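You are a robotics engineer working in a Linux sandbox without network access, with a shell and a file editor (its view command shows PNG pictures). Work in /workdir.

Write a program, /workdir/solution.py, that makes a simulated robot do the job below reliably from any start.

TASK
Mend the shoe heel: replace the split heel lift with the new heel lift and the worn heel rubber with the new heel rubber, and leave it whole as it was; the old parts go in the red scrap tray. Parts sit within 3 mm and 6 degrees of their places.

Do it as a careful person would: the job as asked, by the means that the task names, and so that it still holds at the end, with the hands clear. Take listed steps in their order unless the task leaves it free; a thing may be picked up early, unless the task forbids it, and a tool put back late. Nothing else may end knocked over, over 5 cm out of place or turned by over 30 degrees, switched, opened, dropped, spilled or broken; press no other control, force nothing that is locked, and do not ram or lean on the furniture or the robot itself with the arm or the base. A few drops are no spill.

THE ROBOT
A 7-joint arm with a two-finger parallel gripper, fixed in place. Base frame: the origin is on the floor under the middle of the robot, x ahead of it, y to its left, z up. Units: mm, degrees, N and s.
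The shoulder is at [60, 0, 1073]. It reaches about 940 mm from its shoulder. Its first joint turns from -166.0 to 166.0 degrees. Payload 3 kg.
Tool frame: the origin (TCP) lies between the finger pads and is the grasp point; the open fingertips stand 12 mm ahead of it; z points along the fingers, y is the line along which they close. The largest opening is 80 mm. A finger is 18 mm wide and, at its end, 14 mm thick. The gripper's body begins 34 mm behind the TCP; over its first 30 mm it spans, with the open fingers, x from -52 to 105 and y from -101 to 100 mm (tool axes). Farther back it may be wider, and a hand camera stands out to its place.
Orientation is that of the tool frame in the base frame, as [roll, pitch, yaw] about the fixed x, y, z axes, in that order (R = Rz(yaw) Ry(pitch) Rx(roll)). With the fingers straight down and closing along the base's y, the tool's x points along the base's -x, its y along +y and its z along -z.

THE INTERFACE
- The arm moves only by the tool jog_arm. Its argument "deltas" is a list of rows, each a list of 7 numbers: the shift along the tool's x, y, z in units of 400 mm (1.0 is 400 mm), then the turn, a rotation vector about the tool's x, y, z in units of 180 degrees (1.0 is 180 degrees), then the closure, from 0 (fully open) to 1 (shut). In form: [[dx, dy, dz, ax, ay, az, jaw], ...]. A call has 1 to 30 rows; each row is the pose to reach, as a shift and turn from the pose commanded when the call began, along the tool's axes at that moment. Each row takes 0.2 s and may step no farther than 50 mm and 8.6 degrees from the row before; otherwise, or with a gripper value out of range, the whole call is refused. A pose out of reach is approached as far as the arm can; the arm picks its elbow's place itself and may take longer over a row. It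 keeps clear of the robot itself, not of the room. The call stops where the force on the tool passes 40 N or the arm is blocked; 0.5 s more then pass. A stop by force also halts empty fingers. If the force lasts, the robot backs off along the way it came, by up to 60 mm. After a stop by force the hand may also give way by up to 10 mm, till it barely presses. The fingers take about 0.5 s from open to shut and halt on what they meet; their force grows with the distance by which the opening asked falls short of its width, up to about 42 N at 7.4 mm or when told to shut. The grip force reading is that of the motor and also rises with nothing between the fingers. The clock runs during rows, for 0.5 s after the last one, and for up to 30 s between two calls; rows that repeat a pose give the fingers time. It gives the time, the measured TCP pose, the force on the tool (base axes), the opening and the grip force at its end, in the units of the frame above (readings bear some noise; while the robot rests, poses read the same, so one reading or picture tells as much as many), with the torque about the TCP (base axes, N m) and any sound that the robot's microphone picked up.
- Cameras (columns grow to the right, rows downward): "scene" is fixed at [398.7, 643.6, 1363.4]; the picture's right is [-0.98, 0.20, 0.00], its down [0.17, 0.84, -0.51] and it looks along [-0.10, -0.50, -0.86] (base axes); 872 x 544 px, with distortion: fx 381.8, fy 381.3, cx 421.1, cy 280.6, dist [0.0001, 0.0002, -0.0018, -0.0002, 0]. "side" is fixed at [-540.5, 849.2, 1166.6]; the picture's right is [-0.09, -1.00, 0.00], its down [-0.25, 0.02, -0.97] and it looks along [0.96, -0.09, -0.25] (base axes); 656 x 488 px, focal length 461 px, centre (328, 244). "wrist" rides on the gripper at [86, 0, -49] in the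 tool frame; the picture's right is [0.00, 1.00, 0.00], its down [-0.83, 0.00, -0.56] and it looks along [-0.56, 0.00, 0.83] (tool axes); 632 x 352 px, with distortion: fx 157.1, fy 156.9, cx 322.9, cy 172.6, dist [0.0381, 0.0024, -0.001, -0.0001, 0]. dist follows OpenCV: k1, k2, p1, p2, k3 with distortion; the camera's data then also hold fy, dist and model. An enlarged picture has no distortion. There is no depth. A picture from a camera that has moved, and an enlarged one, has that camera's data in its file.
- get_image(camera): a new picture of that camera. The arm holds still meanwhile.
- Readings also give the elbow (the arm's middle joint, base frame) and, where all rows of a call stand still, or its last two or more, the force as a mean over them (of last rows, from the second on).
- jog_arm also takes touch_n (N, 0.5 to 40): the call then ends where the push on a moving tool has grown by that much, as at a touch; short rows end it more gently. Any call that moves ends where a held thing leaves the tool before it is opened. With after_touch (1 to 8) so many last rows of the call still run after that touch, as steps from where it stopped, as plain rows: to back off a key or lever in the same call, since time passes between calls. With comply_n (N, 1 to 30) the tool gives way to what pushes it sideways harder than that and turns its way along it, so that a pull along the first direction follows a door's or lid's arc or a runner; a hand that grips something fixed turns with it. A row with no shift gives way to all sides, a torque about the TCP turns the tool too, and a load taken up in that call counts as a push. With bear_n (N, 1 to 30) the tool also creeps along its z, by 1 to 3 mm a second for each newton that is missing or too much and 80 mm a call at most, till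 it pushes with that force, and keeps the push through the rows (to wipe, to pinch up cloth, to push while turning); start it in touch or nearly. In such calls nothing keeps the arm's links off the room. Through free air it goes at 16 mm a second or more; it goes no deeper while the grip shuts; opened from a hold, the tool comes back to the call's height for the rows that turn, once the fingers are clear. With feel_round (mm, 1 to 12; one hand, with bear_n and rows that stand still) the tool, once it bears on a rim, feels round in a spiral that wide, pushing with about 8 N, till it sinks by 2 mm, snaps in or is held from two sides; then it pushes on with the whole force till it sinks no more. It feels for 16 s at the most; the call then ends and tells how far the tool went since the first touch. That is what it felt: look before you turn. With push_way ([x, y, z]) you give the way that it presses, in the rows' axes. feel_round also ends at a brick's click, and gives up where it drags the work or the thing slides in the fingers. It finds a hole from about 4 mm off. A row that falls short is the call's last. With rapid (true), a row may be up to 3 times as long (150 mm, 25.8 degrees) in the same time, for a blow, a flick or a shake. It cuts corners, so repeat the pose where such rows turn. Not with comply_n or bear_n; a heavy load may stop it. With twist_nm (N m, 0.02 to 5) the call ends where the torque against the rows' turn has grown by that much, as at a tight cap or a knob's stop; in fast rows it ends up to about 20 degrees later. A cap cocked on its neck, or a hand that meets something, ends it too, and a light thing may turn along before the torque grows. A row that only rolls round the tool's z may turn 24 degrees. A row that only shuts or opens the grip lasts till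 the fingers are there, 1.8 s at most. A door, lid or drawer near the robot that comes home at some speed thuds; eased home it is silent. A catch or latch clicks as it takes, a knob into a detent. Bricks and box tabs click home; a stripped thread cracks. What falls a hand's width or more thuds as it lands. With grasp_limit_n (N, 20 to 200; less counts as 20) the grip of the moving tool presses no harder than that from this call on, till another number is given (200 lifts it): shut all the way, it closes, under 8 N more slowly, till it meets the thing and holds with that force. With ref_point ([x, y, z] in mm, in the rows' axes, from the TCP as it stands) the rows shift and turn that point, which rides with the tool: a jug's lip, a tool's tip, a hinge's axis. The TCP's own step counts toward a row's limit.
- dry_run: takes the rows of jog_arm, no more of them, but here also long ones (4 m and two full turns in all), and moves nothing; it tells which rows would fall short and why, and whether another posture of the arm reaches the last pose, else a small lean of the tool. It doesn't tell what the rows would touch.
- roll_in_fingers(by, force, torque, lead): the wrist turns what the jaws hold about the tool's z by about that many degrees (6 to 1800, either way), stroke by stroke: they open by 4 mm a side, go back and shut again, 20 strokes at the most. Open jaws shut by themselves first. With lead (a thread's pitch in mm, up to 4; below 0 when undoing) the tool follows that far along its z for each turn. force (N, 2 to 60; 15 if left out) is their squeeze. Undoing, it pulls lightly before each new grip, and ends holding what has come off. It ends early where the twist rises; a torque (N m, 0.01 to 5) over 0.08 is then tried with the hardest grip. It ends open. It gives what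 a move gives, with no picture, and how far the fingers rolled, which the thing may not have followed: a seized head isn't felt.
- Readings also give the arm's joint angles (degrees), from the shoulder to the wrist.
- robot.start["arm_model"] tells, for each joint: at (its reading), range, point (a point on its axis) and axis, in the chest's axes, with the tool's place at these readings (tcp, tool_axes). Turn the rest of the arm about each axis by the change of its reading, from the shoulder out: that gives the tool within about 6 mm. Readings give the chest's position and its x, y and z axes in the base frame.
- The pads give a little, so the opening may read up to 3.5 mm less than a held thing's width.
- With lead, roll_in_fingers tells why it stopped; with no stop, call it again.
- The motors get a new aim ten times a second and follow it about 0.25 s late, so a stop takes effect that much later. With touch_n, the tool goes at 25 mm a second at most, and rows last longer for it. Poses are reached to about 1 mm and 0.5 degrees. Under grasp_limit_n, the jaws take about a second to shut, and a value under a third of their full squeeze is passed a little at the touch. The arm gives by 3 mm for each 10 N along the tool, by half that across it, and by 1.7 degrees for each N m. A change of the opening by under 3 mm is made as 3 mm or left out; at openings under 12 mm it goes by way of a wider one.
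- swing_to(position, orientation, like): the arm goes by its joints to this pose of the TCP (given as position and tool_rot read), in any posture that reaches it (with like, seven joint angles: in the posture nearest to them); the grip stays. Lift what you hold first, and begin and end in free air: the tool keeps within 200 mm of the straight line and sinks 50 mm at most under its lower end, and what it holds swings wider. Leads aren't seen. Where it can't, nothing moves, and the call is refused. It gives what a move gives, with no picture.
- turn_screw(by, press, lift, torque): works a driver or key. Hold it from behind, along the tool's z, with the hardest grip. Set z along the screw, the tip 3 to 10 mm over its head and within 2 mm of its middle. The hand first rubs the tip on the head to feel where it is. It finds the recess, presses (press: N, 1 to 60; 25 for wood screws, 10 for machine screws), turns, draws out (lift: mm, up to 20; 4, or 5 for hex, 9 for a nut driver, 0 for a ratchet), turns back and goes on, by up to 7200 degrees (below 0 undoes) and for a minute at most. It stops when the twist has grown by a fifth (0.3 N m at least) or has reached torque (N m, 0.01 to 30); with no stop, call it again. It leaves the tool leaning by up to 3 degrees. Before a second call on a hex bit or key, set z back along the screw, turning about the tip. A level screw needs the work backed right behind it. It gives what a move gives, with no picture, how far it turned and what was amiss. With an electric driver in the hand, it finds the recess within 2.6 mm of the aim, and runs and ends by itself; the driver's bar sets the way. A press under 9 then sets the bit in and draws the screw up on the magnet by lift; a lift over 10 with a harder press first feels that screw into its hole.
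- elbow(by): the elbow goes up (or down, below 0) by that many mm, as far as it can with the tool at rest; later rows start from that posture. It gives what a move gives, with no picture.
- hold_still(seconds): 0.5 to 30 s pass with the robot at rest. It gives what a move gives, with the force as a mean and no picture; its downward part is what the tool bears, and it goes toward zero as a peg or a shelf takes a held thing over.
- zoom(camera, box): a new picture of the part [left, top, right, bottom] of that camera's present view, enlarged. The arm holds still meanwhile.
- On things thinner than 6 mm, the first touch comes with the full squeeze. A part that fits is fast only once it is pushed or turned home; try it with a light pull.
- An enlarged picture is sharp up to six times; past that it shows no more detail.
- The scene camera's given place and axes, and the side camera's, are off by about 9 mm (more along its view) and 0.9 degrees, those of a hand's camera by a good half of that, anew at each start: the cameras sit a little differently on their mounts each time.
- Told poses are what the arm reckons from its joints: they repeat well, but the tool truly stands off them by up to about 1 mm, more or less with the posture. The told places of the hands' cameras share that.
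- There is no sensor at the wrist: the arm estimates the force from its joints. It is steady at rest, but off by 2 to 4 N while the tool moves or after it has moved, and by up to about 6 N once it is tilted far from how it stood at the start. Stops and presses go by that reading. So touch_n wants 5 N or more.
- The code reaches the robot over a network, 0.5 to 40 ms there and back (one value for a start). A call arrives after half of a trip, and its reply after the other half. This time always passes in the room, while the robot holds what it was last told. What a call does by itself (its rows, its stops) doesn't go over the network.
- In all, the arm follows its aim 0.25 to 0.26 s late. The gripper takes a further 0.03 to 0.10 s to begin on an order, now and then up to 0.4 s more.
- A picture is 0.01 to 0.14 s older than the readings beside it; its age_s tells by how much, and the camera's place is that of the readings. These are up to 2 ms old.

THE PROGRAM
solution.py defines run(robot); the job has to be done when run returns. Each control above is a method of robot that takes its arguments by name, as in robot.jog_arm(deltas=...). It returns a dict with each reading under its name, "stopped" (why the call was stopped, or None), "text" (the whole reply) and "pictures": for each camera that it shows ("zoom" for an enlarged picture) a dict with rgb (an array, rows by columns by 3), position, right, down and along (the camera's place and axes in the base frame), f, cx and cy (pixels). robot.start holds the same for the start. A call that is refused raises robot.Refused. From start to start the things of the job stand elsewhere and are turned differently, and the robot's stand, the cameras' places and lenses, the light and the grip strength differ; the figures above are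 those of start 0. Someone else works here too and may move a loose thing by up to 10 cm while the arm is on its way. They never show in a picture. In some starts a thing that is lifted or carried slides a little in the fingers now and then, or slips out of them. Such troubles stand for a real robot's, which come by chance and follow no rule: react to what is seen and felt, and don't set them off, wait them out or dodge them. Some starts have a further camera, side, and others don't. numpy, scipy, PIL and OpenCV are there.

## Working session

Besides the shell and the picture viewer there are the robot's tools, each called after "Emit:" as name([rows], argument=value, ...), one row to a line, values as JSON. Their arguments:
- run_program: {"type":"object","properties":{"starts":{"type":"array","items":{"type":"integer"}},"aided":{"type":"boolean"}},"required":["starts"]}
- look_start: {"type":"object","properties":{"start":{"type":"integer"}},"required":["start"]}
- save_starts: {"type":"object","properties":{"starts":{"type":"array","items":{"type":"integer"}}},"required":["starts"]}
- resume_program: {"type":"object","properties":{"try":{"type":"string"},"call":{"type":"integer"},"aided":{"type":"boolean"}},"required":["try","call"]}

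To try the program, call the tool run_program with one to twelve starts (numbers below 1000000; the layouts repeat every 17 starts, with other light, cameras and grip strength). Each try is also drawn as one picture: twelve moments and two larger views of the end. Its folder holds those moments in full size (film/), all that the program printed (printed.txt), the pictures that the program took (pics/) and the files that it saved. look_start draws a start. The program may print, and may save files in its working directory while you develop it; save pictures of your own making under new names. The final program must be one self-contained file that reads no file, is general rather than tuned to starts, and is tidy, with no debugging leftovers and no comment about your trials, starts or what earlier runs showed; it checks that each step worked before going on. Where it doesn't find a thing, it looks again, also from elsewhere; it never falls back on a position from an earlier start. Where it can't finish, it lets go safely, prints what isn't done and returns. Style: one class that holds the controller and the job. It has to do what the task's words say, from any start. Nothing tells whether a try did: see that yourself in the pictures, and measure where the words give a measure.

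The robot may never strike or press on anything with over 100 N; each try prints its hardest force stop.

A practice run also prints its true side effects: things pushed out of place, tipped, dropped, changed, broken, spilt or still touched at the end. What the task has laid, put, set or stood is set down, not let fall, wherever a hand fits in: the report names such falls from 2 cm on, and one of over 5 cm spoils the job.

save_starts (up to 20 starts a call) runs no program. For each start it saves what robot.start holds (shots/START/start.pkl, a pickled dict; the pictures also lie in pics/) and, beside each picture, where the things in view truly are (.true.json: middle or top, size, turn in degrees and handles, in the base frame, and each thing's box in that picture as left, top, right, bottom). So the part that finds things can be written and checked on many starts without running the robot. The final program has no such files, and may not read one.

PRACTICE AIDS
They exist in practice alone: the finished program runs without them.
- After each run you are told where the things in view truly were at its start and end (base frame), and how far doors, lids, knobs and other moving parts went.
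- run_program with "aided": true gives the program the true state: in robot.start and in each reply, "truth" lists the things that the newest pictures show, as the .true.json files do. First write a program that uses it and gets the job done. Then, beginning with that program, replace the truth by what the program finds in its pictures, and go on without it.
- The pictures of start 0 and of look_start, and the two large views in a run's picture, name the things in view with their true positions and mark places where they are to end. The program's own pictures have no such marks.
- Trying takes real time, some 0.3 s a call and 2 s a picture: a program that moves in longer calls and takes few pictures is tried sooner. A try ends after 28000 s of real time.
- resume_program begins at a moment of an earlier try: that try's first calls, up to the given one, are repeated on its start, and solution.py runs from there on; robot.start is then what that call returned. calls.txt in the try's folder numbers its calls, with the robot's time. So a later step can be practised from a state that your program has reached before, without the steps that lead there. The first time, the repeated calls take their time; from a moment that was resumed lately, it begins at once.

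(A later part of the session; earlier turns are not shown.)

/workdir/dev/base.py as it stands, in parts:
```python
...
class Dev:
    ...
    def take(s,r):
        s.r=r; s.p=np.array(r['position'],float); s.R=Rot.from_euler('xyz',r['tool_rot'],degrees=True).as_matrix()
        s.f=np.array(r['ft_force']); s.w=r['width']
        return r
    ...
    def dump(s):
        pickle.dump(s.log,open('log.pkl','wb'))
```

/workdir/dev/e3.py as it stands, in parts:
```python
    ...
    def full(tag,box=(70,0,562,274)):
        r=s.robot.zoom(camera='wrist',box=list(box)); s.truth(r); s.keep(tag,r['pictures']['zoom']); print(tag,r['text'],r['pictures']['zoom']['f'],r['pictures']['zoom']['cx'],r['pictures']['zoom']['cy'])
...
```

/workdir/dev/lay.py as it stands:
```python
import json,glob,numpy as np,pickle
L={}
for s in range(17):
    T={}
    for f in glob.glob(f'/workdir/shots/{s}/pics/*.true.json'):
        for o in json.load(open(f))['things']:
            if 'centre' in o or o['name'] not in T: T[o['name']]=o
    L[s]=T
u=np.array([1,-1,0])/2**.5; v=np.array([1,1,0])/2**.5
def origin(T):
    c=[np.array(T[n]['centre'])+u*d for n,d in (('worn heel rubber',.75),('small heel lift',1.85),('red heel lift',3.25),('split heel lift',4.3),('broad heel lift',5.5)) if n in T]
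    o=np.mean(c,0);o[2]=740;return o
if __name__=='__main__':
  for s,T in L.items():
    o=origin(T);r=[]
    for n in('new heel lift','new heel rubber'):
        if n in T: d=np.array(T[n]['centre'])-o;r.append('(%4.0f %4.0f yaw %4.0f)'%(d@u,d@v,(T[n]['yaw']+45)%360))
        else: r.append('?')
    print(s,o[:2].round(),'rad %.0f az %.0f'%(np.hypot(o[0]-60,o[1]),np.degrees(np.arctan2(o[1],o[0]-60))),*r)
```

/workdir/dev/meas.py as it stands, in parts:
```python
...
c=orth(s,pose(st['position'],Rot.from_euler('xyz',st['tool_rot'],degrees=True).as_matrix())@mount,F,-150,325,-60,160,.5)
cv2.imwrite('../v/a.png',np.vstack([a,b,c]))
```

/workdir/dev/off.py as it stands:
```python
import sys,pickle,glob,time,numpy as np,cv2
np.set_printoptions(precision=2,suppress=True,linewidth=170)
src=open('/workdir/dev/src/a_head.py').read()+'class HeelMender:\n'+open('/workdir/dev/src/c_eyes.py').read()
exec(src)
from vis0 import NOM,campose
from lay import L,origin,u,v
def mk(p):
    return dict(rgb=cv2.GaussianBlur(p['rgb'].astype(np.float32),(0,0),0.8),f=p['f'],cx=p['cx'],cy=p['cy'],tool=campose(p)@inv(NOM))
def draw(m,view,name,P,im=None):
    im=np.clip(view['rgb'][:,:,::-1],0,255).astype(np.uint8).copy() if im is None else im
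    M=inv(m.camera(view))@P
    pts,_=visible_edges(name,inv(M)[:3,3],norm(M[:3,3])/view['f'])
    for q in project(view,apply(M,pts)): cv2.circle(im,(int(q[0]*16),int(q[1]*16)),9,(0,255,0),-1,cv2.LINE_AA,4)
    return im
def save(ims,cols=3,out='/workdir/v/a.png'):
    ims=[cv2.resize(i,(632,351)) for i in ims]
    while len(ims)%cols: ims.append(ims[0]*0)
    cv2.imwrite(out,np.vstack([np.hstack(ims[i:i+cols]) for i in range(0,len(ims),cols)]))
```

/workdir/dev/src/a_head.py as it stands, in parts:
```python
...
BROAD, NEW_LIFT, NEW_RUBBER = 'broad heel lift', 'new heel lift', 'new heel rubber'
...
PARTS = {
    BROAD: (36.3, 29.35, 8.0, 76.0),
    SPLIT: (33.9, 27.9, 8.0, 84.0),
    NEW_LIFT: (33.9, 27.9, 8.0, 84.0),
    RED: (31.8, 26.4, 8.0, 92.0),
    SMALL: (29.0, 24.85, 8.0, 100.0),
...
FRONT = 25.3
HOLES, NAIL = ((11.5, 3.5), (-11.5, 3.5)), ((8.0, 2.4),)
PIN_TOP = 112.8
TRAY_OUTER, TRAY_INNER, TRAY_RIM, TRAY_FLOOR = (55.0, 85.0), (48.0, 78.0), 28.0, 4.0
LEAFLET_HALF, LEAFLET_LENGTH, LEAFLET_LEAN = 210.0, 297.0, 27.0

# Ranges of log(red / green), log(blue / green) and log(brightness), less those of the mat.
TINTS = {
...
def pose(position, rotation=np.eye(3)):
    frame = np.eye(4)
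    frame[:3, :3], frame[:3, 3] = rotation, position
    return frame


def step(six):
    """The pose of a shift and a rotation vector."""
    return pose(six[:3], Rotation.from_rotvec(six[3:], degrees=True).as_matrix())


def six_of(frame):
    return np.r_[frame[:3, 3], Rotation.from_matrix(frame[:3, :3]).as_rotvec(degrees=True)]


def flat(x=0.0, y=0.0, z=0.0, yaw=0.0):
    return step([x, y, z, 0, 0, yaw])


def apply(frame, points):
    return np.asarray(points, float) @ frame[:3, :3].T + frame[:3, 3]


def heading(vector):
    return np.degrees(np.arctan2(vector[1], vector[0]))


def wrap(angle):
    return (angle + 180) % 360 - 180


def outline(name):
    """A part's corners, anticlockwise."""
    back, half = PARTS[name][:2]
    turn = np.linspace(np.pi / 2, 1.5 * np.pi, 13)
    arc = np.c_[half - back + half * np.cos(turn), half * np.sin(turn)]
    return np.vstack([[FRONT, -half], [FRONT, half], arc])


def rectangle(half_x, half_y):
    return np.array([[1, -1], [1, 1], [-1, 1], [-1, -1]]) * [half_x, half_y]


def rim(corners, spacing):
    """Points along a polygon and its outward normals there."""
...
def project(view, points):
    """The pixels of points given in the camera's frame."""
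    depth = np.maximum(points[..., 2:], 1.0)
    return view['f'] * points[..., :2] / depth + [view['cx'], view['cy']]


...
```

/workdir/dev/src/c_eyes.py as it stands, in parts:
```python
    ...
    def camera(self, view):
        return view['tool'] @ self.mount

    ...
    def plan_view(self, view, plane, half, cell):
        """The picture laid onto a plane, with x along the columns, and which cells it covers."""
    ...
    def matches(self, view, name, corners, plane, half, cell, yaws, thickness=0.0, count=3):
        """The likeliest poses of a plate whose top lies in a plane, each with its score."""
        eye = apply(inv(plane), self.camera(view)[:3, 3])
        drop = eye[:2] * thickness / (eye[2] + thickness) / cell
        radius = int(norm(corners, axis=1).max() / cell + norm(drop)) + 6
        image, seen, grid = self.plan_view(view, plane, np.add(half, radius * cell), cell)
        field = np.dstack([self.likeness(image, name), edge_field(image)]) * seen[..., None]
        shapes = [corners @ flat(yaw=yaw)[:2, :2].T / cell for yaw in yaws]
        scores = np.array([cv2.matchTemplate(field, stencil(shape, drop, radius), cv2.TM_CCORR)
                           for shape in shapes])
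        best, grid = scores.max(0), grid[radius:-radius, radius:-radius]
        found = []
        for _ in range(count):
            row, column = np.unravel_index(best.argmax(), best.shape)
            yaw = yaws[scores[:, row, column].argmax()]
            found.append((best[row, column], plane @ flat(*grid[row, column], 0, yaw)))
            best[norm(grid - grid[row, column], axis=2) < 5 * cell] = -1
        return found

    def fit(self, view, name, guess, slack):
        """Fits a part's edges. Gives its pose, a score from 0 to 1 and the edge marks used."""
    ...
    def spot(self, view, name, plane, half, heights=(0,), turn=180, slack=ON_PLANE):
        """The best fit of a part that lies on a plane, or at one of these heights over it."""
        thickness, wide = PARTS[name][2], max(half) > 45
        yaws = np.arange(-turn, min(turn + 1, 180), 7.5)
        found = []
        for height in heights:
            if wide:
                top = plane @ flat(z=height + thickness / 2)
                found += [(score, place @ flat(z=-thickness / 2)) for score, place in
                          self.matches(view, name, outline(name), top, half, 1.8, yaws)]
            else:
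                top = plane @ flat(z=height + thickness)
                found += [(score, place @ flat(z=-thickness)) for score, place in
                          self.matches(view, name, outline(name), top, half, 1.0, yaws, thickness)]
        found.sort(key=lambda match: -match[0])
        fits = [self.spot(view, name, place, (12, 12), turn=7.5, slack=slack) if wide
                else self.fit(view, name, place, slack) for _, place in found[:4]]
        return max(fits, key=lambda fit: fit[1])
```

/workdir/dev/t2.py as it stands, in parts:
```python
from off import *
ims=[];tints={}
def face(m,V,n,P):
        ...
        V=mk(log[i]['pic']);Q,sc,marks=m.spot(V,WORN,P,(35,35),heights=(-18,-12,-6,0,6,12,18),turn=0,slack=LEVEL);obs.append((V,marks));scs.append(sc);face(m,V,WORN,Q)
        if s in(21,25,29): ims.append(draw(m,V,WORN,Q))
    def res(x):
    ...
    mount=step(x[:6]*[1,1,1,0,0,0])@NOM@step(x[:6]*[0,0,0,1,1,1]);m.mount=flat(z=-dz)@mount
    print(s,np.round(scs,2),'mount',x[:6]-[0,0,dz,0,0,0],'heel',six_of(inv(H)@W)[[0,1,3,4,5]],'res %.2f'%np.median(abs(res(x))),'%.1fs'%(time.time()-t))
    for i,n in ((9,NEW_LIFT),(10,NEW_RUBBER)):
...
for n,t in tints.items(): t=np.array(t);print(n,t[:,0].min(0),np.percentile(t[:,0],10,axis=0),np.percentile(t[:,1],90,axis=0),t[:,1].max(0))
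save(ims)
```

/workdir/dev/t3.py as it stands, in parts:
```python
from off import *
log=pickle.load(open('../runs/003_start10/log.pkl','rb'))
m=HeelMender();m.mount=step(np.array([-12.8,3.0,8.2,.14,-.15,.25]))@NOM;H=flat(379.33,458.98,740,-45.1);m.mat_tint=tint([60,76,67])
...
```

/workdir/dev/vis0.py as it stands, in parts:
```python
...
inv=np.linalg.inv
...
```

View /workdir/v/a.png

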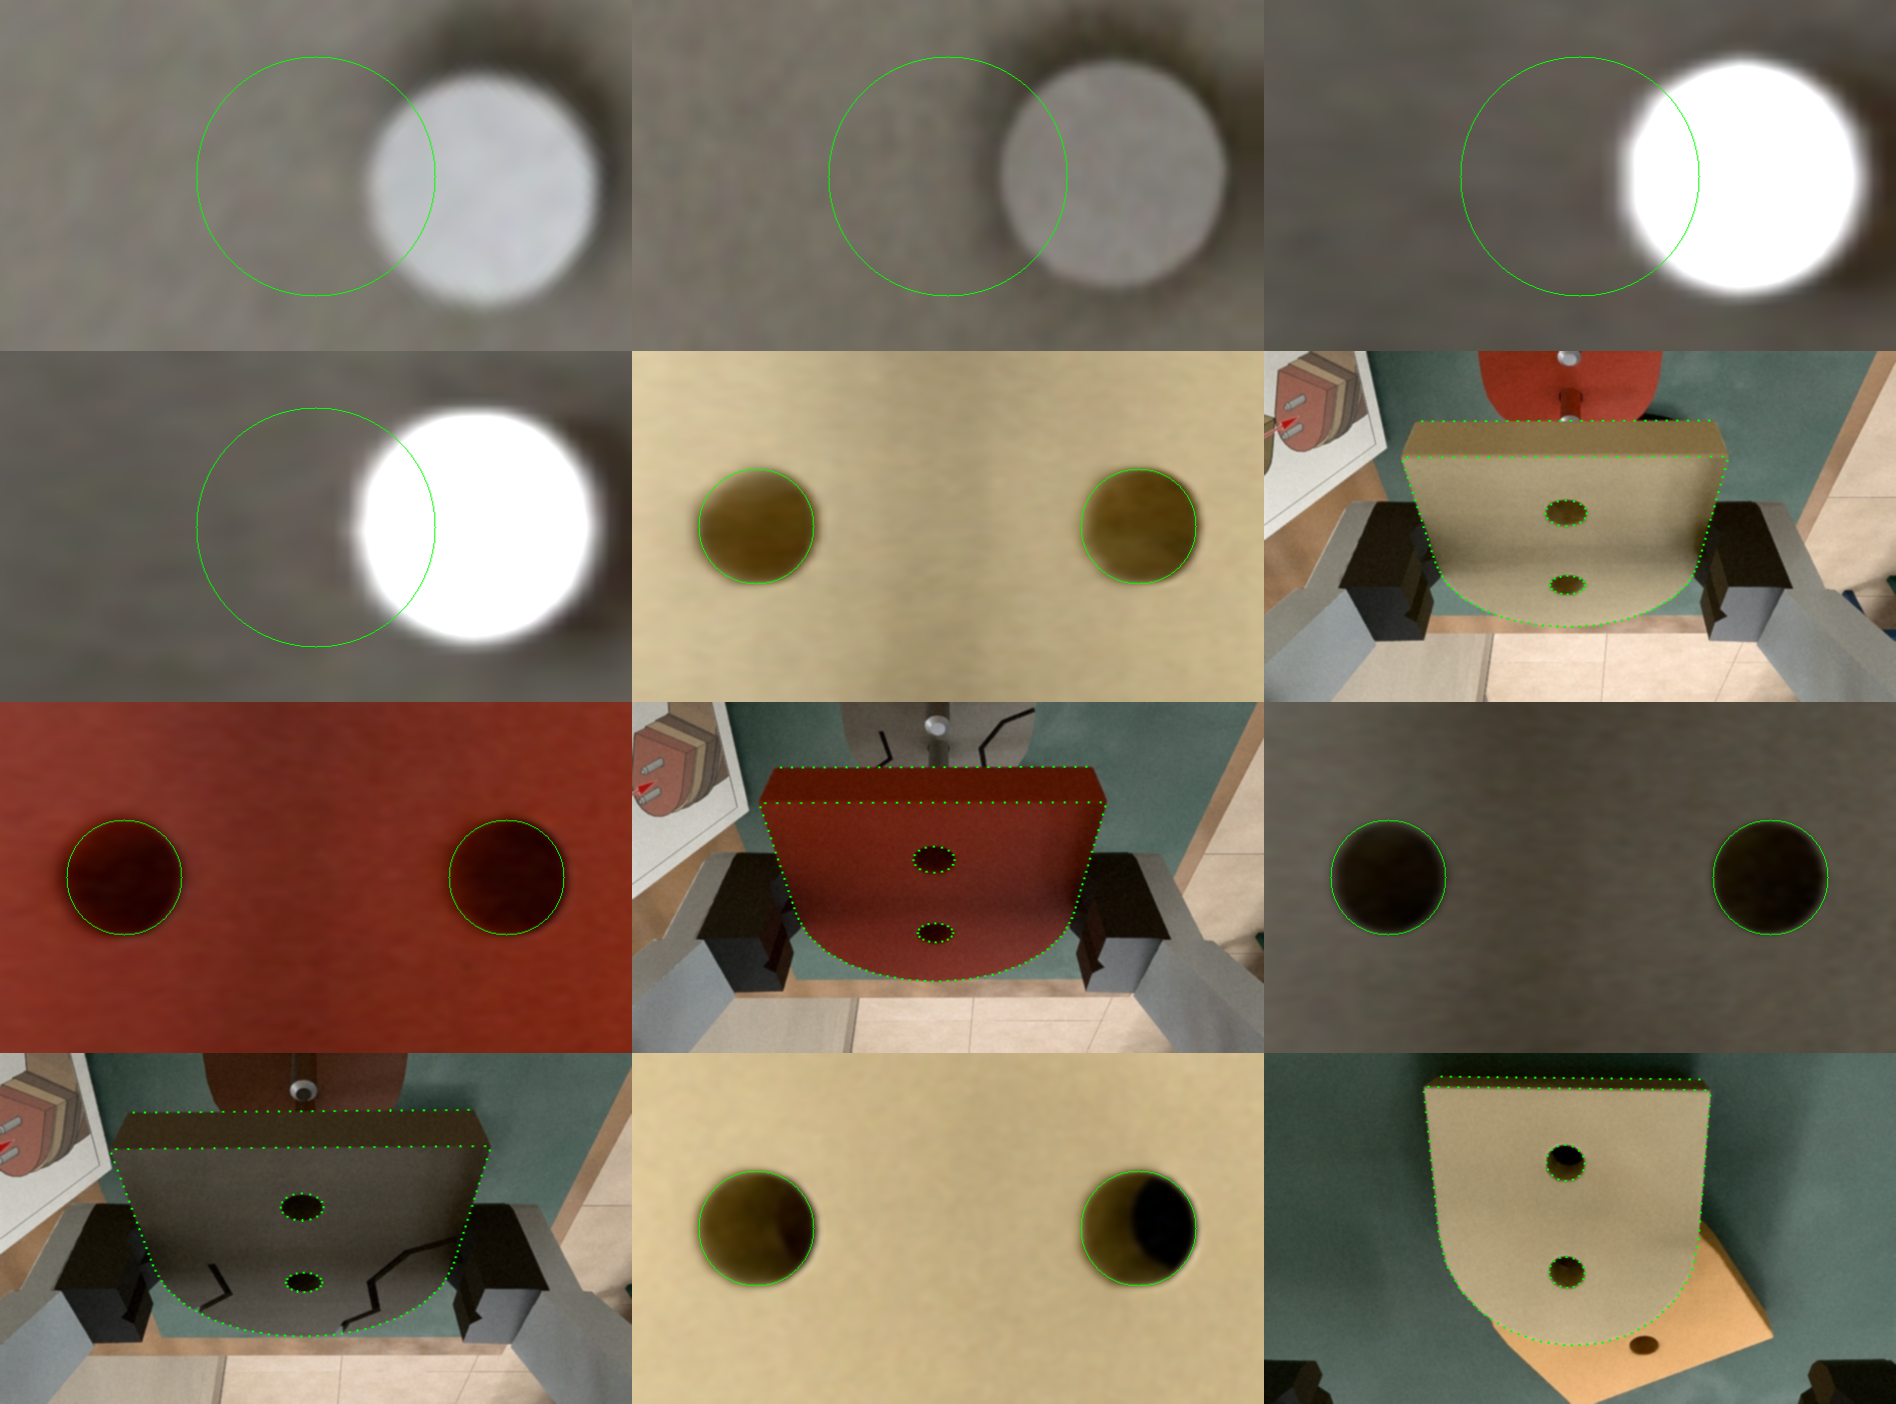

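```bash
cd /workdir/dev && sed -i 's/((8.0, 2.4),)/((11.3, 2.3),)/' src/a_head.py && sed -i 's/if s in(21,25,29): ims/if sc<.85: ims/' t2.py && python3 t2.py | grep -v '^   '
```

```text
17 [0.87 0.95 0.99 0.96 0.97] mount [ 3.036  2.412 -2.501 -0.243 -0.359 -0.453] heel [-0.131  0.138  0.186 -0.244 -0.055] res 0.20 0.7s
18 [0.98 0.9  0.99 0.97 1.  ] mount [-4.393 -0.918  2.977  0.345  0.216 -0.359] heel [-0.169  0.511 -0.009  0.049  0.272] res 0.27 0.7s
19 [0.58 0.91 0.99 0.83 0.99] mount [-6.486  3.386 -0.844 -0.454  0.677 -0.774] heel [-0.281  0.025  0.041  0.096  0.151] res 0.40 0.7s
21 [0.99 0.8  0.95 0.95 0.83] mount [-1.422  0.27  -4.18   0.619 -0.162  0.432] heel [-0.089 -0.207  0.034  0.014 -0.002] res 0.38 0.7s
22 [0.96 0.85 0.99 0.98 1.  ] mount [ 0.404  2.714  5.655 -0.524 -0.034  0.   ] heel [-0.263 -0.096  0.091  0.033  0.035] res 0.26 0.7s
23 [0.96 0.93 0.96 0.84 0.99] mount [-6.988 -3.403  0.727 -0.13   0.158  0.073] heel [-0.044 -1.32  -0.117 -0.115  0.053] res 0.28 0.7s
24 [0.67 0.95 1.   0.96 0.8 ] mount [  5.028   2.183 -10.298  -0.233   0.553   0.324] heel [-0.782 -0.611  0.138 -0.002 -0.258] res 0.31 0.7s
25 [0.99 0.96 1.   0.99 0.96] mount [1.06  4.85  2.771 0.159 0.19  0.004] heel [-0.715 -0.038 -0.017  0.05   0.001] res 0.33 0.7s
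28 [0.62 0.93 0.97 1.   0.88] mount [-5.5    1.496  8.51  -0.676 -0.778  0.317] heel [-0.884  0.067  0.134  0.098 -0.24 ] res 0.37 0.7s
29 [0.63 0.78 0.99 0.98 0.85] mount [ 2.82   3.238 -0.72   0.134 -0.517 -0.315] heel [-0.542 -0.387  0.223  0.023 -0.189] res 0.41 0.7s
31 [0.99 0.98 0.97 0.93 0.81] mount [-1.461 -0.162  1.296 -0.087 -0.126  0.167] heel [ 0.75   0.62   0.009 -0.157 -0.14 ] res 0.32 0.7s
32 [0.99 0.93 0.94 0.98 0.89] mount [-1.86  -1.602  0.058  0.194  0.16  -0.513] heel [ 0.505  0.343 -0.06  -0.151 -0.281] res 0.33 0.7s
worn heel rubber [ 0.19  -0.183 -0.748] [ 0.206 -0.054 -0.55 ] [0.286 0.036 0.315] [0.336 0.045 0.563]
new heel lift [ 0.376 -0.443  0.366] [ 0.432 -0.409  0.469] [ 0.499 -0.287  0.812] [ 0.517 -0.231  0.88 ]
new heel rubber [-0.159 -0.169 -2.21 ] [ 0.01  -0.038 -1.744] [ 0.464  0.239 -1.038] [ 0.532  0.25  -0.95 ]
```

View /workdir/v/a.png

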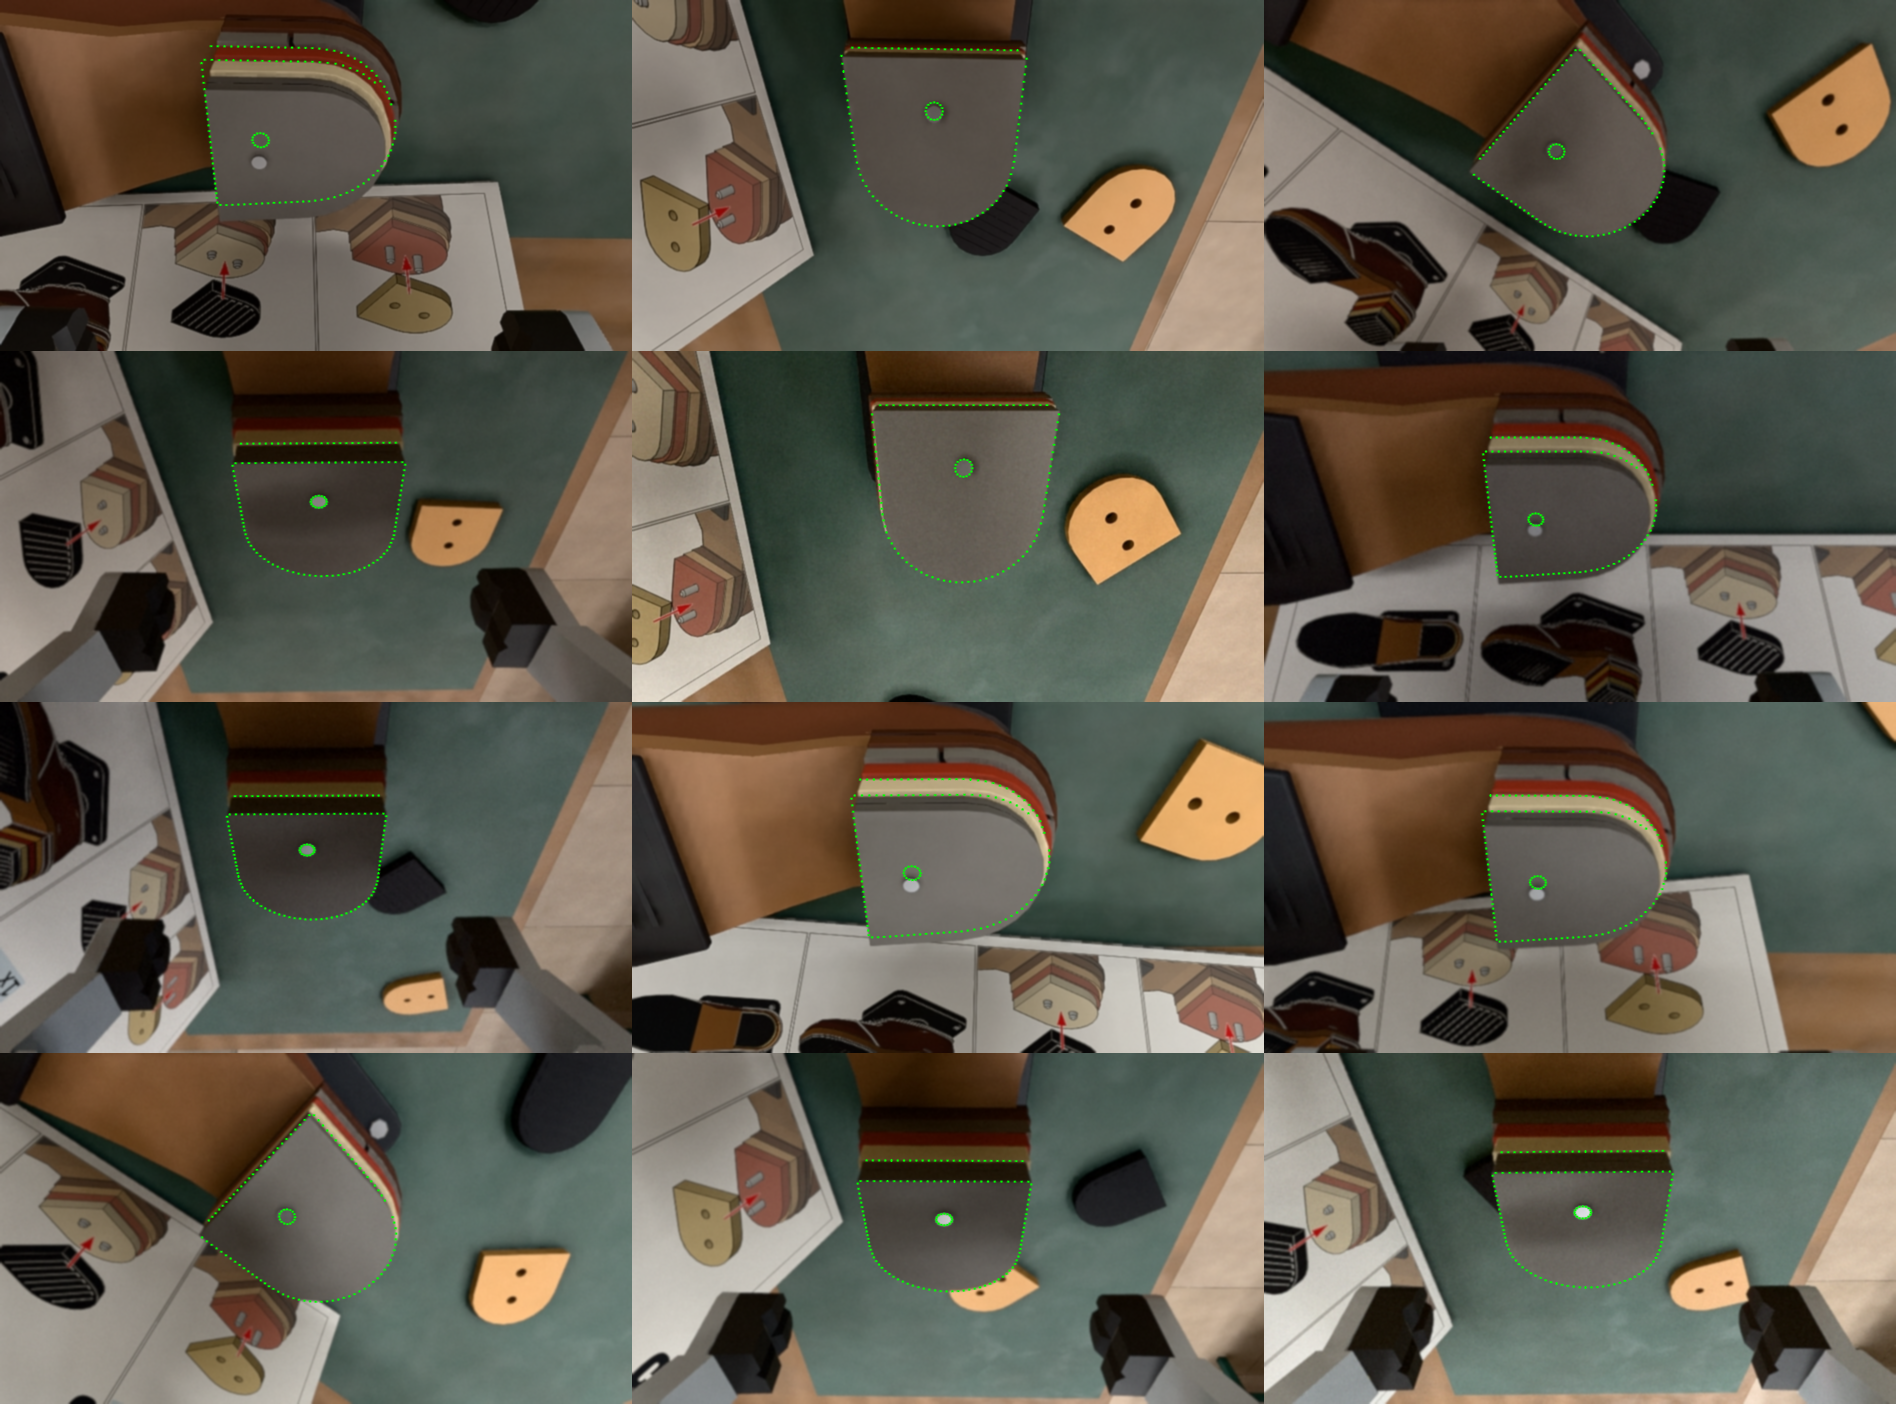

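```bash
cd /workdir/dev && python3 - <<'E'
p='src/c_eyes.py';s=open(p).read()
s=s.replace('''        fits = [self.spot(view, name, place, (12, 12), turn=7.5, slack=slack) if wide
                else self.fit(view, name, place, slack) for _, place in found[:4]]
        return max(fits, key=lambda fit: fit[1])
''','''        if wide:
            return max((self.spot(view, name, place, (12, 12), turn=7.5, slack=slack)
                        for _, place in found[:4]), key=lambda fit: fit[1])
        best = max((self.fit(view, name, place, slack) for _, place in found[:3]),
                   key=lambda fit: fit[1])
        # The stacked layers offer parallel edges, so a middling fit is tried again a little aside.
        for shift in ((4, 0), (-4, 0), (0, 4), (0, -4)) * 2:
            if 0.3 < best[1] < 0.85:
                best = max(best, self.fit(view, name, best[0] @ flat(*shift), slack),
                           key=lambda fit: fit[1])
        return best
''').replace("< 5 * cell] = -1","< 3.5 * cell] = -1")
open(p,'w').write(s)
E
cat >> t2.py <<'E'
E
python3 - <<'E'
s=open('/workdir/dev/t2.py').read()
s=s.replace("    print(s,np.round","    cal[s]=(m.mount,flat(0,0,dz)@W@flat(z=-108),m.mat_tint)\n    print(s,np.round").replace("ims=[];tints={}","ims=[];tints={};cal={}").replace("save(ims)","pickle.dump(cal,open('cal.pkl','wb'))")
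open('/workdir/dev/t2.py','w').write(s)
E
python3 t2.py | grep -v '^   '; cat > t4.py <<'E'
from off import *
cal=pickle.load(open('cal.pkl','rb'));s=31
log=pickle.load(open('../runs/005_start%d/log.pkl'%s,'rb'));m=HeelMender();m.mount,H,m.mat_tint=cal[s]
rows=[]
for z in (95,110,125):
  r=[]
  for i in (0,3,2):
    V=mk(log[i]['pic']);img,_,_=m.plan_view(V,H@flat(100,0,z),(150,70),.5);img=np.clip(img*1.6,0,255).astype(np.uint8)[::-1,:,::-1].copy()
    for x in range(-50,251,25): cv2.line(img,(2*x+100,0),(2*x+100,281),(0,255,255) if x%100==0 else (90,140,140),1)
    for y in range(-50,51,25): cv2.line(img,(0,140-2*y),(601,140-2*y),(90,140,140),1)
    cv2.putText(img,'z%d view%d'%(z,i),(5,15),0,.5,(255,255,255));r.append(img)
  rows.append(np.hstack(r))
l3=pickle.load(open('../runs/003_start10/log.pkl','rb'))
b=np.hstack([cv2.resize(l3[i]['pic']['rgb'][:,:,::-1],(601,447)) for i in (1,49,40)])
cv2.imwrite('../v/a.png',np.vstack(rows+[b]))
E
python3 t4.py
```

```text
17 [0.87 0.95 0.99 0.96 0.96] mount [ 3.032  2.416 -2.506 -0.241 -0.36  -0.453] heel [-0.131  0.137  0.187 -0.243 -0.054] res 0.20 0.8s
18 [0.98 0.89 0.99 0.96 1.  ] mount [-4.444 -0.306  3.085  0.349 -0.031 -0.318] heel [-0.098  0.454 -0.004 -0.002  0.091] res 0.25 0.6s
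19 [0.96 0.91 0.99 0.89 0.99] mount [-6.645  3.179 -1.052 -0.31   0.757 -0.792] heel [-0.22   0.076  0.036  0.042  0.212] res 0.35 0.7s
21 [0.99 0.91 0.95 0.95 0.82] mount [-1.438  1.114 -3.99   0.586 -0.488  0.566] heel [-0.001 -0.292  0.047 -0.036 -0.303] res 0.33 1.0s
22 [0.96 0.85 0.99 0.98 1.  ] mount [ 0.404  2.714  5.653 -0.524 -0.034  0.   ] heel [-0.263 -0.096  0.091  0.034  0.035] res 0.26 0.6s
23 [0.96 0.93 0.97 0.84 0.99] mount [-6.993 -3.402  0.726 -0.128  0.158  0.072] heel [-0.045 -1.319 -0.121 -0.115  0.058] res 0.28 0.8s
24 [0.96 0.95 1.   0.96 0.8 ] mount [  4.941   1.55  -10.561  -0.084   0.806   0.235] heel [-0.611 -0.545  0.066 -0.067 -0.071] res 0.29 0.8s
25 [0.98 0.97 1.   0.99 0.96] mount [1.06  4.841 2.774 0.157 0.194 0.004] heel [-0.716 -0.037 -0.02   0.05  -0.001] res 0.33 0.6s
28 [0.96 0.93 0.97 1.   0.88] mount [-6.13   0.412  7.966 -0.155 -0.414  0.131] heel [-0.664  0.463  0.039 -0.266  0.08 ] res 0.36 0.7s
29 [0.96 0.81 0.99 0.98 0.84] mount [ 2.591  2.184 -1.224  0.422 -0.151 -0.48 ] heel [-0.397 -0.16   0.089 -0.123  0.133] res 0.38 0.9s
31 [0.99 0.87 0.97 0.94 0.81] mount [-1.508  0.526  1.404 -0.089 -0.402  0.197] heel [ 0.804  0.54   0.029 -0.196 -0.293] res 0.34 0.7s
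32 [0.99 0.93 0.95 0.98 0.89] mount [-1.879 -1.602  0.053  0.2    0.16  -0.516] heel [ 0.502  0.343 -0.071 -0.154 -0.273] res 0.34 0.6s
worn heel rubber [ 0.19  -0.183 -0.748] [ 0.206 -0.054 -0.55 ] [0.286 0.036 0.31 ] [0.336 0.045 0.563]
new heel lift [ 0.376 -0.443  0.367] [ 0.432 -0.409  0.469] [ 0.499 -0.287  0.812] [ 0.517 -0.231  0.88 ]
new heel rubber [-0.159 -0.169 -2.213] [ 0.01  -0.038 -1.742] [ 0.465  0.239 -1.038] [ 0.535  0.251 -0.95 ]
```

View /workdir/v/a.png

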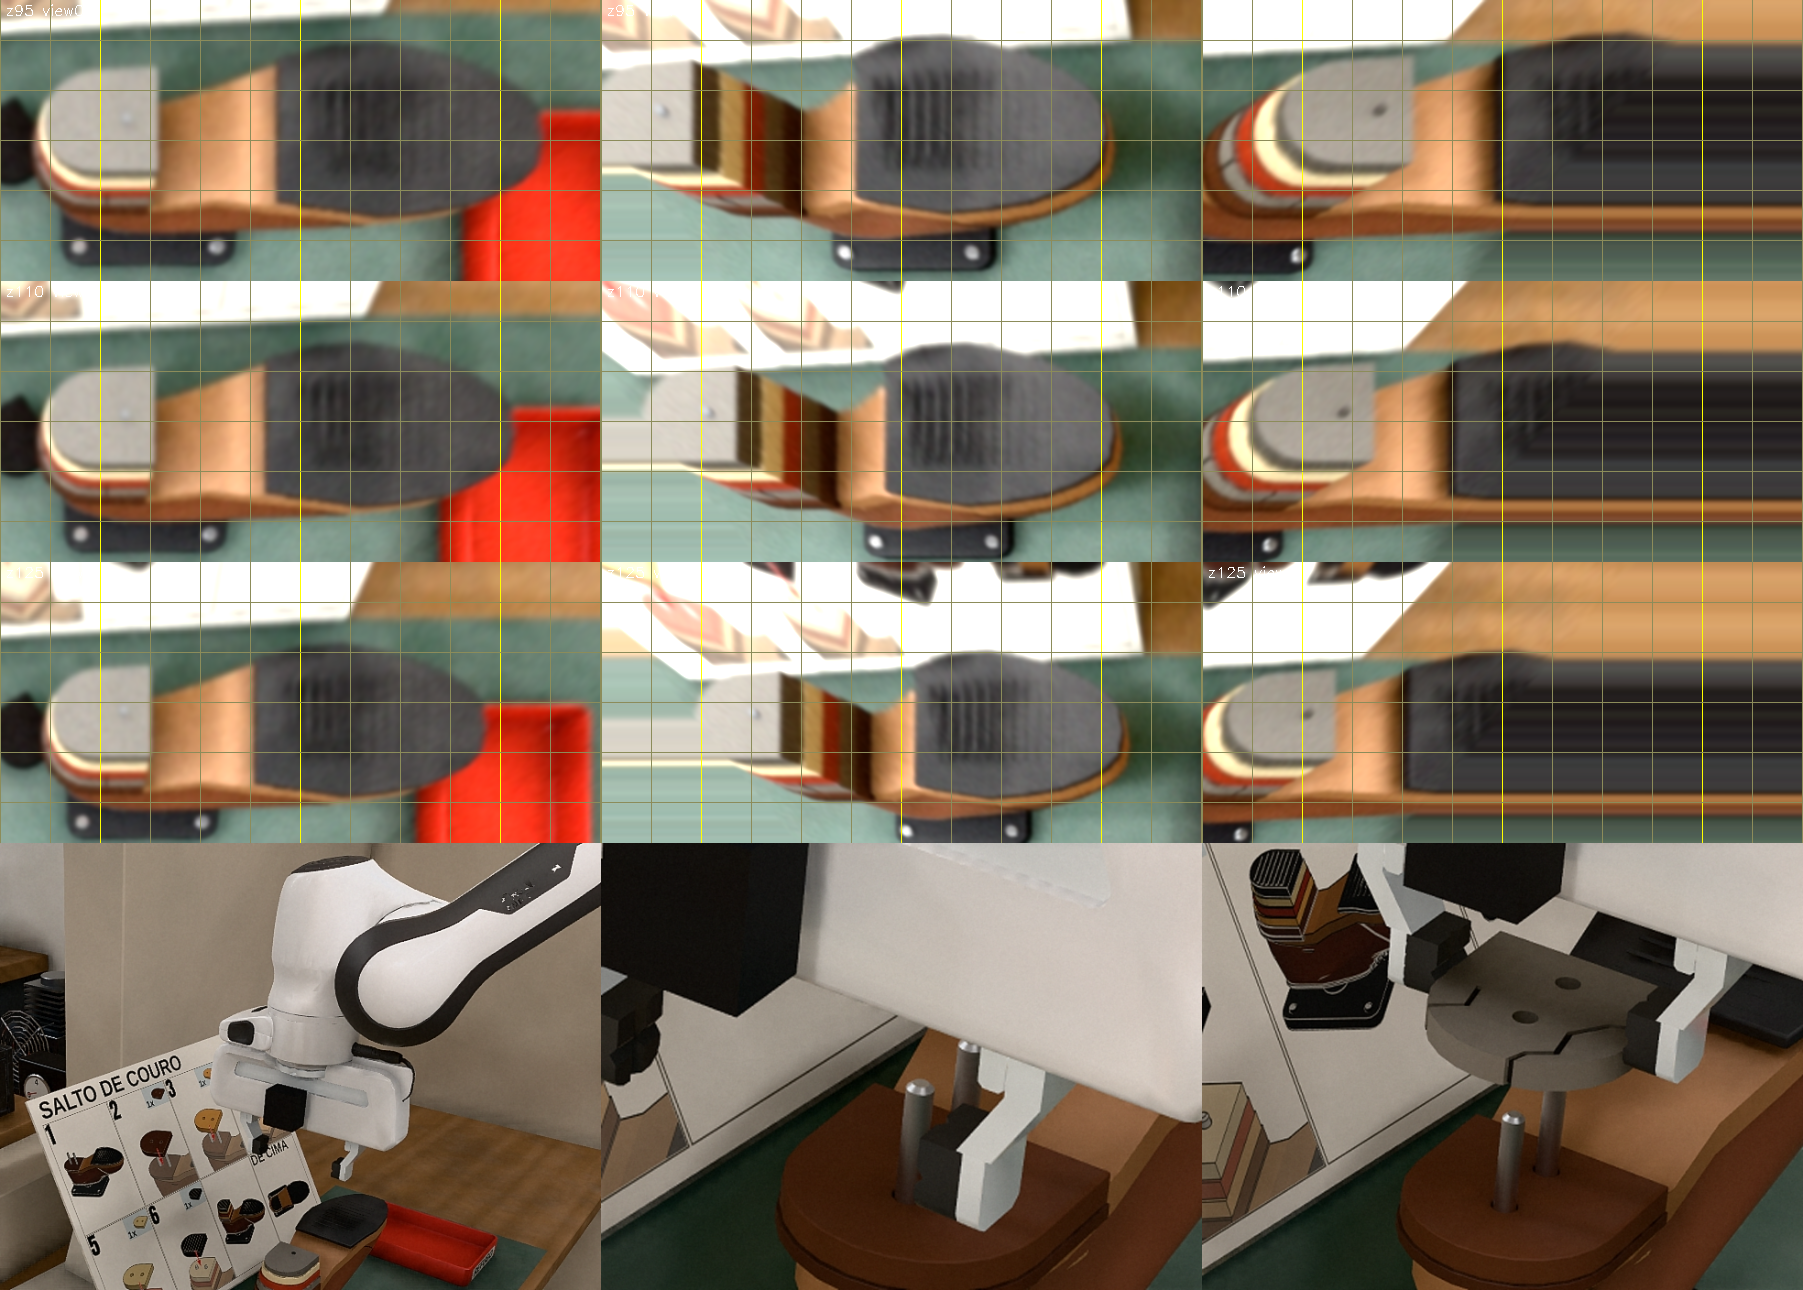

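```bash
cd /workdir/dev && python3 - <<'E'
p='src/a_head.py';s=open(p).read()
s=s.replace('''# Ranges of log''','''# Boxes as x, y and z ranges: the hand without its fingers in the tool's frame, and the shoe on
# its stand in the heel's frame, there with the radius of the upright corners.
HAND = ((-24, 24, -102, 102, -64, -34), (-32, 32, -102, 102, -104, -64), (-52, -24, -22, 22, -88, -38),
        (62, 110, -18, 18, -80, -30), (30, 80, -8, 8, -112, -62), (-35, 35, -105, 105, -165, -104),
        (-58, 58, -58, 58, -300, -104))
SHOE = ((-31, 93, -45, 45, 0, 10, 8), (-39, 90, -32, 32, 0, 76, 31), (25, 62, -32, 32, 0, 86, 0),
        (60, 130, -38, 38, 0, 108, 0), (85, 210, -42, 42, 0, 118, 40),
        (-15, 15, -3, 3, 0, PIN_TOP, 3))
FINGERTIP, OPEN = 12.0, 80.0

# Ranges of log''')
s=s.replace('''def outline(name):''','''def downward(yaw, lean=0.0):
    """The tool's pose with the fingers down and its x along yaw; lean raises the camera's side."""
    return flat(yaw=yaw) @ step([0, 0, 0, 180, 0, 0]) @ step([0, 0, 0, 0, lean, 0])


def skin(boxes, spacing=8.0):
    """Points on the faces of boxes."""
    clouds = []
    for box in boxes:
        low, high = np.array(box[0:6:2]), np.array(box[1:6:2])
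        axes = [np.linspace(a, b, int(np.ceil((b - a) / spacing)) + 1) for a, b in zip(low, high)]
        points = np.stack(np.meshgrid(*axes), -1).reshape(-1, 3)
        clouds.append(points[((points == low) | (points == high)).any(1)])
    return np.vstack(clouds)


def distance(points, box):
    """The least distance from the points to a box with rounded upright corners."""
    low, high, radius = np.array(box[0:6:2]), np.array(box[1:6:2]), box[6]
    gap = abs(points - (low + high) / 2) - (high - low) / 2 + [radius, radius, 0]
    across = np.hypot(*np.maximum(gap[:, :2], 0).T) + np.minimum(gap[:, :2].max(1), 0) - radius
    up = gap[:, 2]
    return (np.hypot(np.maximum(across, 0), np.maximum(up, 0)) + np.minimum(np.maximum(across, up), 0)).min()


def part_box(name):
    back, half, thickness, _ = PARTS[name]
    return -back, FRONT, -half, half, 0, thickness, 0


def outline(name):''')
open(p,'w').write(s)
E
cat > src/d_plan.py <<'E'
    # Keeping clear

    def obstacles(self, but=None):
        """What the hand has to keep off, as pairs of a frame and a box."""
        things = [(self.heel, box) for box in SHOE]
        back, half, thickness, seat = PARTS[self.top]
        things.append((self.heel, (-back - 2, 60, -half - 2, half + 2, 0, seat + thickness, half)))
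        things += [(place, part_box(name)) for name, place in self.lying.items() if name != but]
        if self.leaflet is not None:
            things.append((self.leaflet @ step([0, 0, 0, -LEAFLET_LEAN, 0, 0]),
                           (-LEAFLET_HALF, LEAFLET_HALF, -1, 60, -20, LEAFLET_LENGTH, 0)))
        if self.tray is not None:
            (x, y), (inner_x, inner_y) = TRAY_OUTER, TRAY_INNER
            walls = (-x, -inner_x, -y, y), (inner_x, x, -y, y), (-x, x, -y, -inner_y), (-x, x, inner_y, y)
            things += [(self.tray, wall + (0, TRAY_RIM, 0)) for wall in walls]
        return [(inv(frame), box) for frame, box in things]

    def hand_points(self, opening, load=None):
        """Points on the hand at this opening, and on a part held at the pose load."""
        inner = opening / 2
        fingers = [(-9, 9, *sorted((side * inner, side * (inner + thick))), low, high)
                   for side in (1, -1) for thick, low, high in ((14, -7, 12), (20, -19, -7), (26, -34, -19))]
        clouds = [self.hand_skin, skin(fingers, 6.0)]
        if load is not None:
            corners = rim(outline(self.held), 5.0)[0]
            clouds.append(apply(load, np.c_[corners, np.full(len(corners), 3.0)]))
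        return np.vstack(clouds)

    def clearance(self, poses, points, obstacles, enough=-np.inf):
        """The least gap to the obstacles over these tool poses; stops early under enough."""
        least = np.inf
        for tool in poses:
            for into, box in obstacles:
                least = min(least, distance(apply(into @ tool, points), box))
                if least < enough:
                    return least
        return least

    def wrist_turn(self, tool):
        """The tool's yaw against the arm's own direction, on the branch that the wrist can take."""
        turn = heading(tool[:, 1]) + 90 - heading(tool[:3, 3] - self.shoulder)
        return (turn - 48) % 360 + 48

    def in_reach(self, tool):
        arm = apply(tool, [0, 0, -210]) - self.shoulder
        along = arm @ tool[:3, 2]
        stretch = np.hypot(along, norm(arm - along * tool[:3, 2]) - 88)
        return stretch < 700 and 85 < self.wrist_turn(tool) < 370

    def grasps(self, name, place):
        """Ways to take a lying part, the cheapest first: cost, tool pose and opening."""
        back, half = PARTS[name][:2]
        ways = []
        for yaw, lean, shift in itertools.product(range(-180, 180, 6), (0, 12, 24, 35, -10), (0, 5, -5)):
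            corners = outline(name) @ flat(yaw=yaw)[:2, :2]
            low, high = corners.min(0), corners.max(0)
            askew = abs(wrap(4 * yaw) / 4)
            across = abs(wrap(2 * yaw)) < 90
            centre = [GRIP_AHEAD if across else half - back, 0] @ flat(yaw=yaw)[:2, :2]
            tip = FINGERTIP * np.cos(np.radians(lean)) + 9 * abs(np.sin(np.radians(lean)))
            ahead = centre[0] + shift - 9 * np.sin(np.radians(lean))
            tool = place @ flat(yaw=yaw) @ flat(ahead, (low[1] + high[1]) / 2, tip + 2) @ downward(0, lean)
            cost = 25 * (abs(yaw) > 0) + 10 * (not across) + askew + 0.6 * abs(lean) + 2 * abs(shift)
            ways.append((cost, tool, min(OPEN, high[1] - low[1] + 18)))
        return sorted(ways, key=lambda way: way[0])

    def plan_grasp(self, name, place):
        """The best grasp that keeps clear: the poses over and at the part, and the opening."""
        obstacles, best = self.obstacles(but=name), (np.inf, None)
        for cost, tool, opening in self.grasps(name, place):
            if cost >= best[0]:
                break
            if not self.in_reach(tool):
                continue
            points = self.hand_points(opening)
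            for way in {(0.0, 0.0, 1.0), tuple(np.round(-tool[:3, 2], 1) + 0.0)}:
                path = [pose(np.multiply(way, rise)) @ tool for rise in (0, 25, 50, 85)]
                gap = self.clearance(path, points, obstacles, 3)
                total = cost + 7 * max(0, 12 - gap)
                if gap >= 3 and total < best[0] and self.in_reach(path[-1]):
                    best = total, (path[-1], tool, opening, gap)
        return best[1]

E
sed -i 's/^FINGERTIP, OPEN = 12.0, 80.0/FINGERTIP, OPEN, GRIP_AHEAD = 12.0, 80.0, 2.0/' src/a_head.py
sed -i "s#+open('/workdir/dev/src/c_eyes.py').read()#+open('/workdir/dev/src/c_eyes.py').read()+open('/workdir/dev/src/d_plan.py').read()#" off.py
cat > t5.py <<'E'
from off import *
cal=pickle.load(open('cal.pkl','rb'));ims=[];LF={}
for s in cal:
    log=pickle.load(open('../runs/005_start%d/log.pkl'%s,'rb'));m=HeelMender();m.mount,H,m.mat_tint=cal[s]
    V=mk(log[0]['pic']);t=time.time()
    r=m.matches(V,'leaflet',rectangle(LEAFLET_HALF,10),H@flat(0,130),(250,90),2.0,np.arange(-20,20.1,1),count=2)
    P=r[0][1]@flat(0,-10);LF[s%17]=inv(H)@P
    print(s,six_of(inv(H)@P)[[0,1,5]],'%.2f %.2f'%(r[0][0],r[1][0]),'%.1fs'%(time.time()-t))
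    im=np.clip(V['rgb'][:,:,::-1],0,255).astype(np.uint8).copy()
    q=project(V,apply(inv(m.camera(V))@P@step([0,0,0,-27,0,0]),[[-210,0,0],[210,0,0],[210,0,200],[-210,0,200]]));cv2.polylines(im,[q.round().astype(np.int32)],True,(0,255,0));ims.append(im)
save(ims);pickle.dump(LF,open('lf.pkl','wb'))
for k,T in L.items():
    m=HeelMender();H=m.heel=flat(*origin(T),-45);m.shoulder=np.array([60,0,1073.]);m.hand_skin=skin(HAND);m.tray=H@flat(312,-35);m.top=BROAD
    m.leaflet=H@LF.get(k,flat(30,100));m.lying={n:flat(*T[n]['centre'][:2],740,T[n]['yaw'])@flat((PARTS[n][0]-FRONT)/2) for n in(NEW_LIFT,NEW_RUBBER)}
    r=[]
    for n,P in m.lying.items():
        t=time.time();g=m.plan_grasp(n,P)
        if g is None: r.append('NONE %.1fs'%(time.time()-t))
        else: r.append('yaw %4.0f lean %3.0f gap %3.0f %.1fs'%(wrap(heading(g[1][:,1])+90-heading(P[:,0])),np.degrees(np.arcsin(g[1][2,0])),g[3],time.time()-t))
    print(k,k in LF,' | '.join(r))
E
python3 t5.py
```

```text
17 [-10.781 116.075   7.   ] 0.90 0.90 0.6s
18 [-39.651 112.006   2.   ] 0.91 0.90 0.7s
19 [ 88.698 102.024   4.   ] 0.86 0.84 0.6s
21 [ -3.302 104.024   4.   ] 0.92 0.91 0.7s
22 [ 16. 138.  -0.] 0.84 0.83 0.6s
23 [ 61.302 116.024  -4.   ] 0.86 0.84 0.6s
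24 [-90.  86.  -0.] 0.74 0.73 0.6s
25 [  8. 124.  -0.] 0.94 0.94 0.6s
28 [-27.045 122.055  -6.   ] 0.87 0.85 0.6s
29 [105.219  94.075   7.   ] 0.56 0.54 0.6s
31 [ -5.477 124.014   3.   ] 0.89 0.89 0.6s
32 [ 89.825 130.002  -1.   ] 0.96 0.94 0.6s
0 True yaw    0 lean   0 gap  23 0.1s | yaw    0 lean   0 gap  25 0.1s
1 True yaw  -18 lean   0 gap  18 0.3s | yaw    0 lean -10 gap  18 0.2s
2 True yaw   90 lean   0 gap  40 0.5s | yaw    0 lean  24 gap  12 0.3s
3 False yaw  -36 lean -10 gap  11 1.5s | yaw   90 lean   0 gap  29 0.1s
4 True yaw    0 lean   0 gap  22 0.1s | yaw    0 lean  24 gap  12 0.1s
5 True yaw   84 lean   0 gap  10 1.4s | NONE 1.1s
6 True yaw    0 lean   0 gap  28 0.1s | yaw    0 lean   0 gap  86 0.1s
7 True yaw    0 lean   0 gap  44 0.1s | yaw  -90 lean   0 gap  42 0.4s
8 True yaw -180 lean   0 gap  14 0.1s | yaw    0 lean   0 gap  34 0.1s
9 False yaw -114 lean  12 gap   4 1.7s | yaw    0 lean   0 gap  75 0.1s
10 False yaw    0 lean   0 gap  40 0.1s | yaw    0 lean  12 gap  12 0.2s
11 True yaw    0 lean  24 gap   8 0.4s | yaw -180 lean   0 gap  42 0.1s
12 True yaw    0 lean   0 gap  32 0.1s | yaw    0 lean -10 gap  11 0.2s
13 False yaw    0 lean  35 gap  13 0.2s | yaw   90 lean   0 gap  41 0.2s
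14 True yaw    0 lean   0 gap  58 0.1s | yaw -102 lean  24 gap   7 1.3s
15 True yaw    0 lean   0 gap  56 0.1s | yaw  138 lean  35 gap  13 3.3s
16 False yaw    0 lean   0 gap  69 0.1s | yaw    0 lean  12 gap  19 0.2s
```

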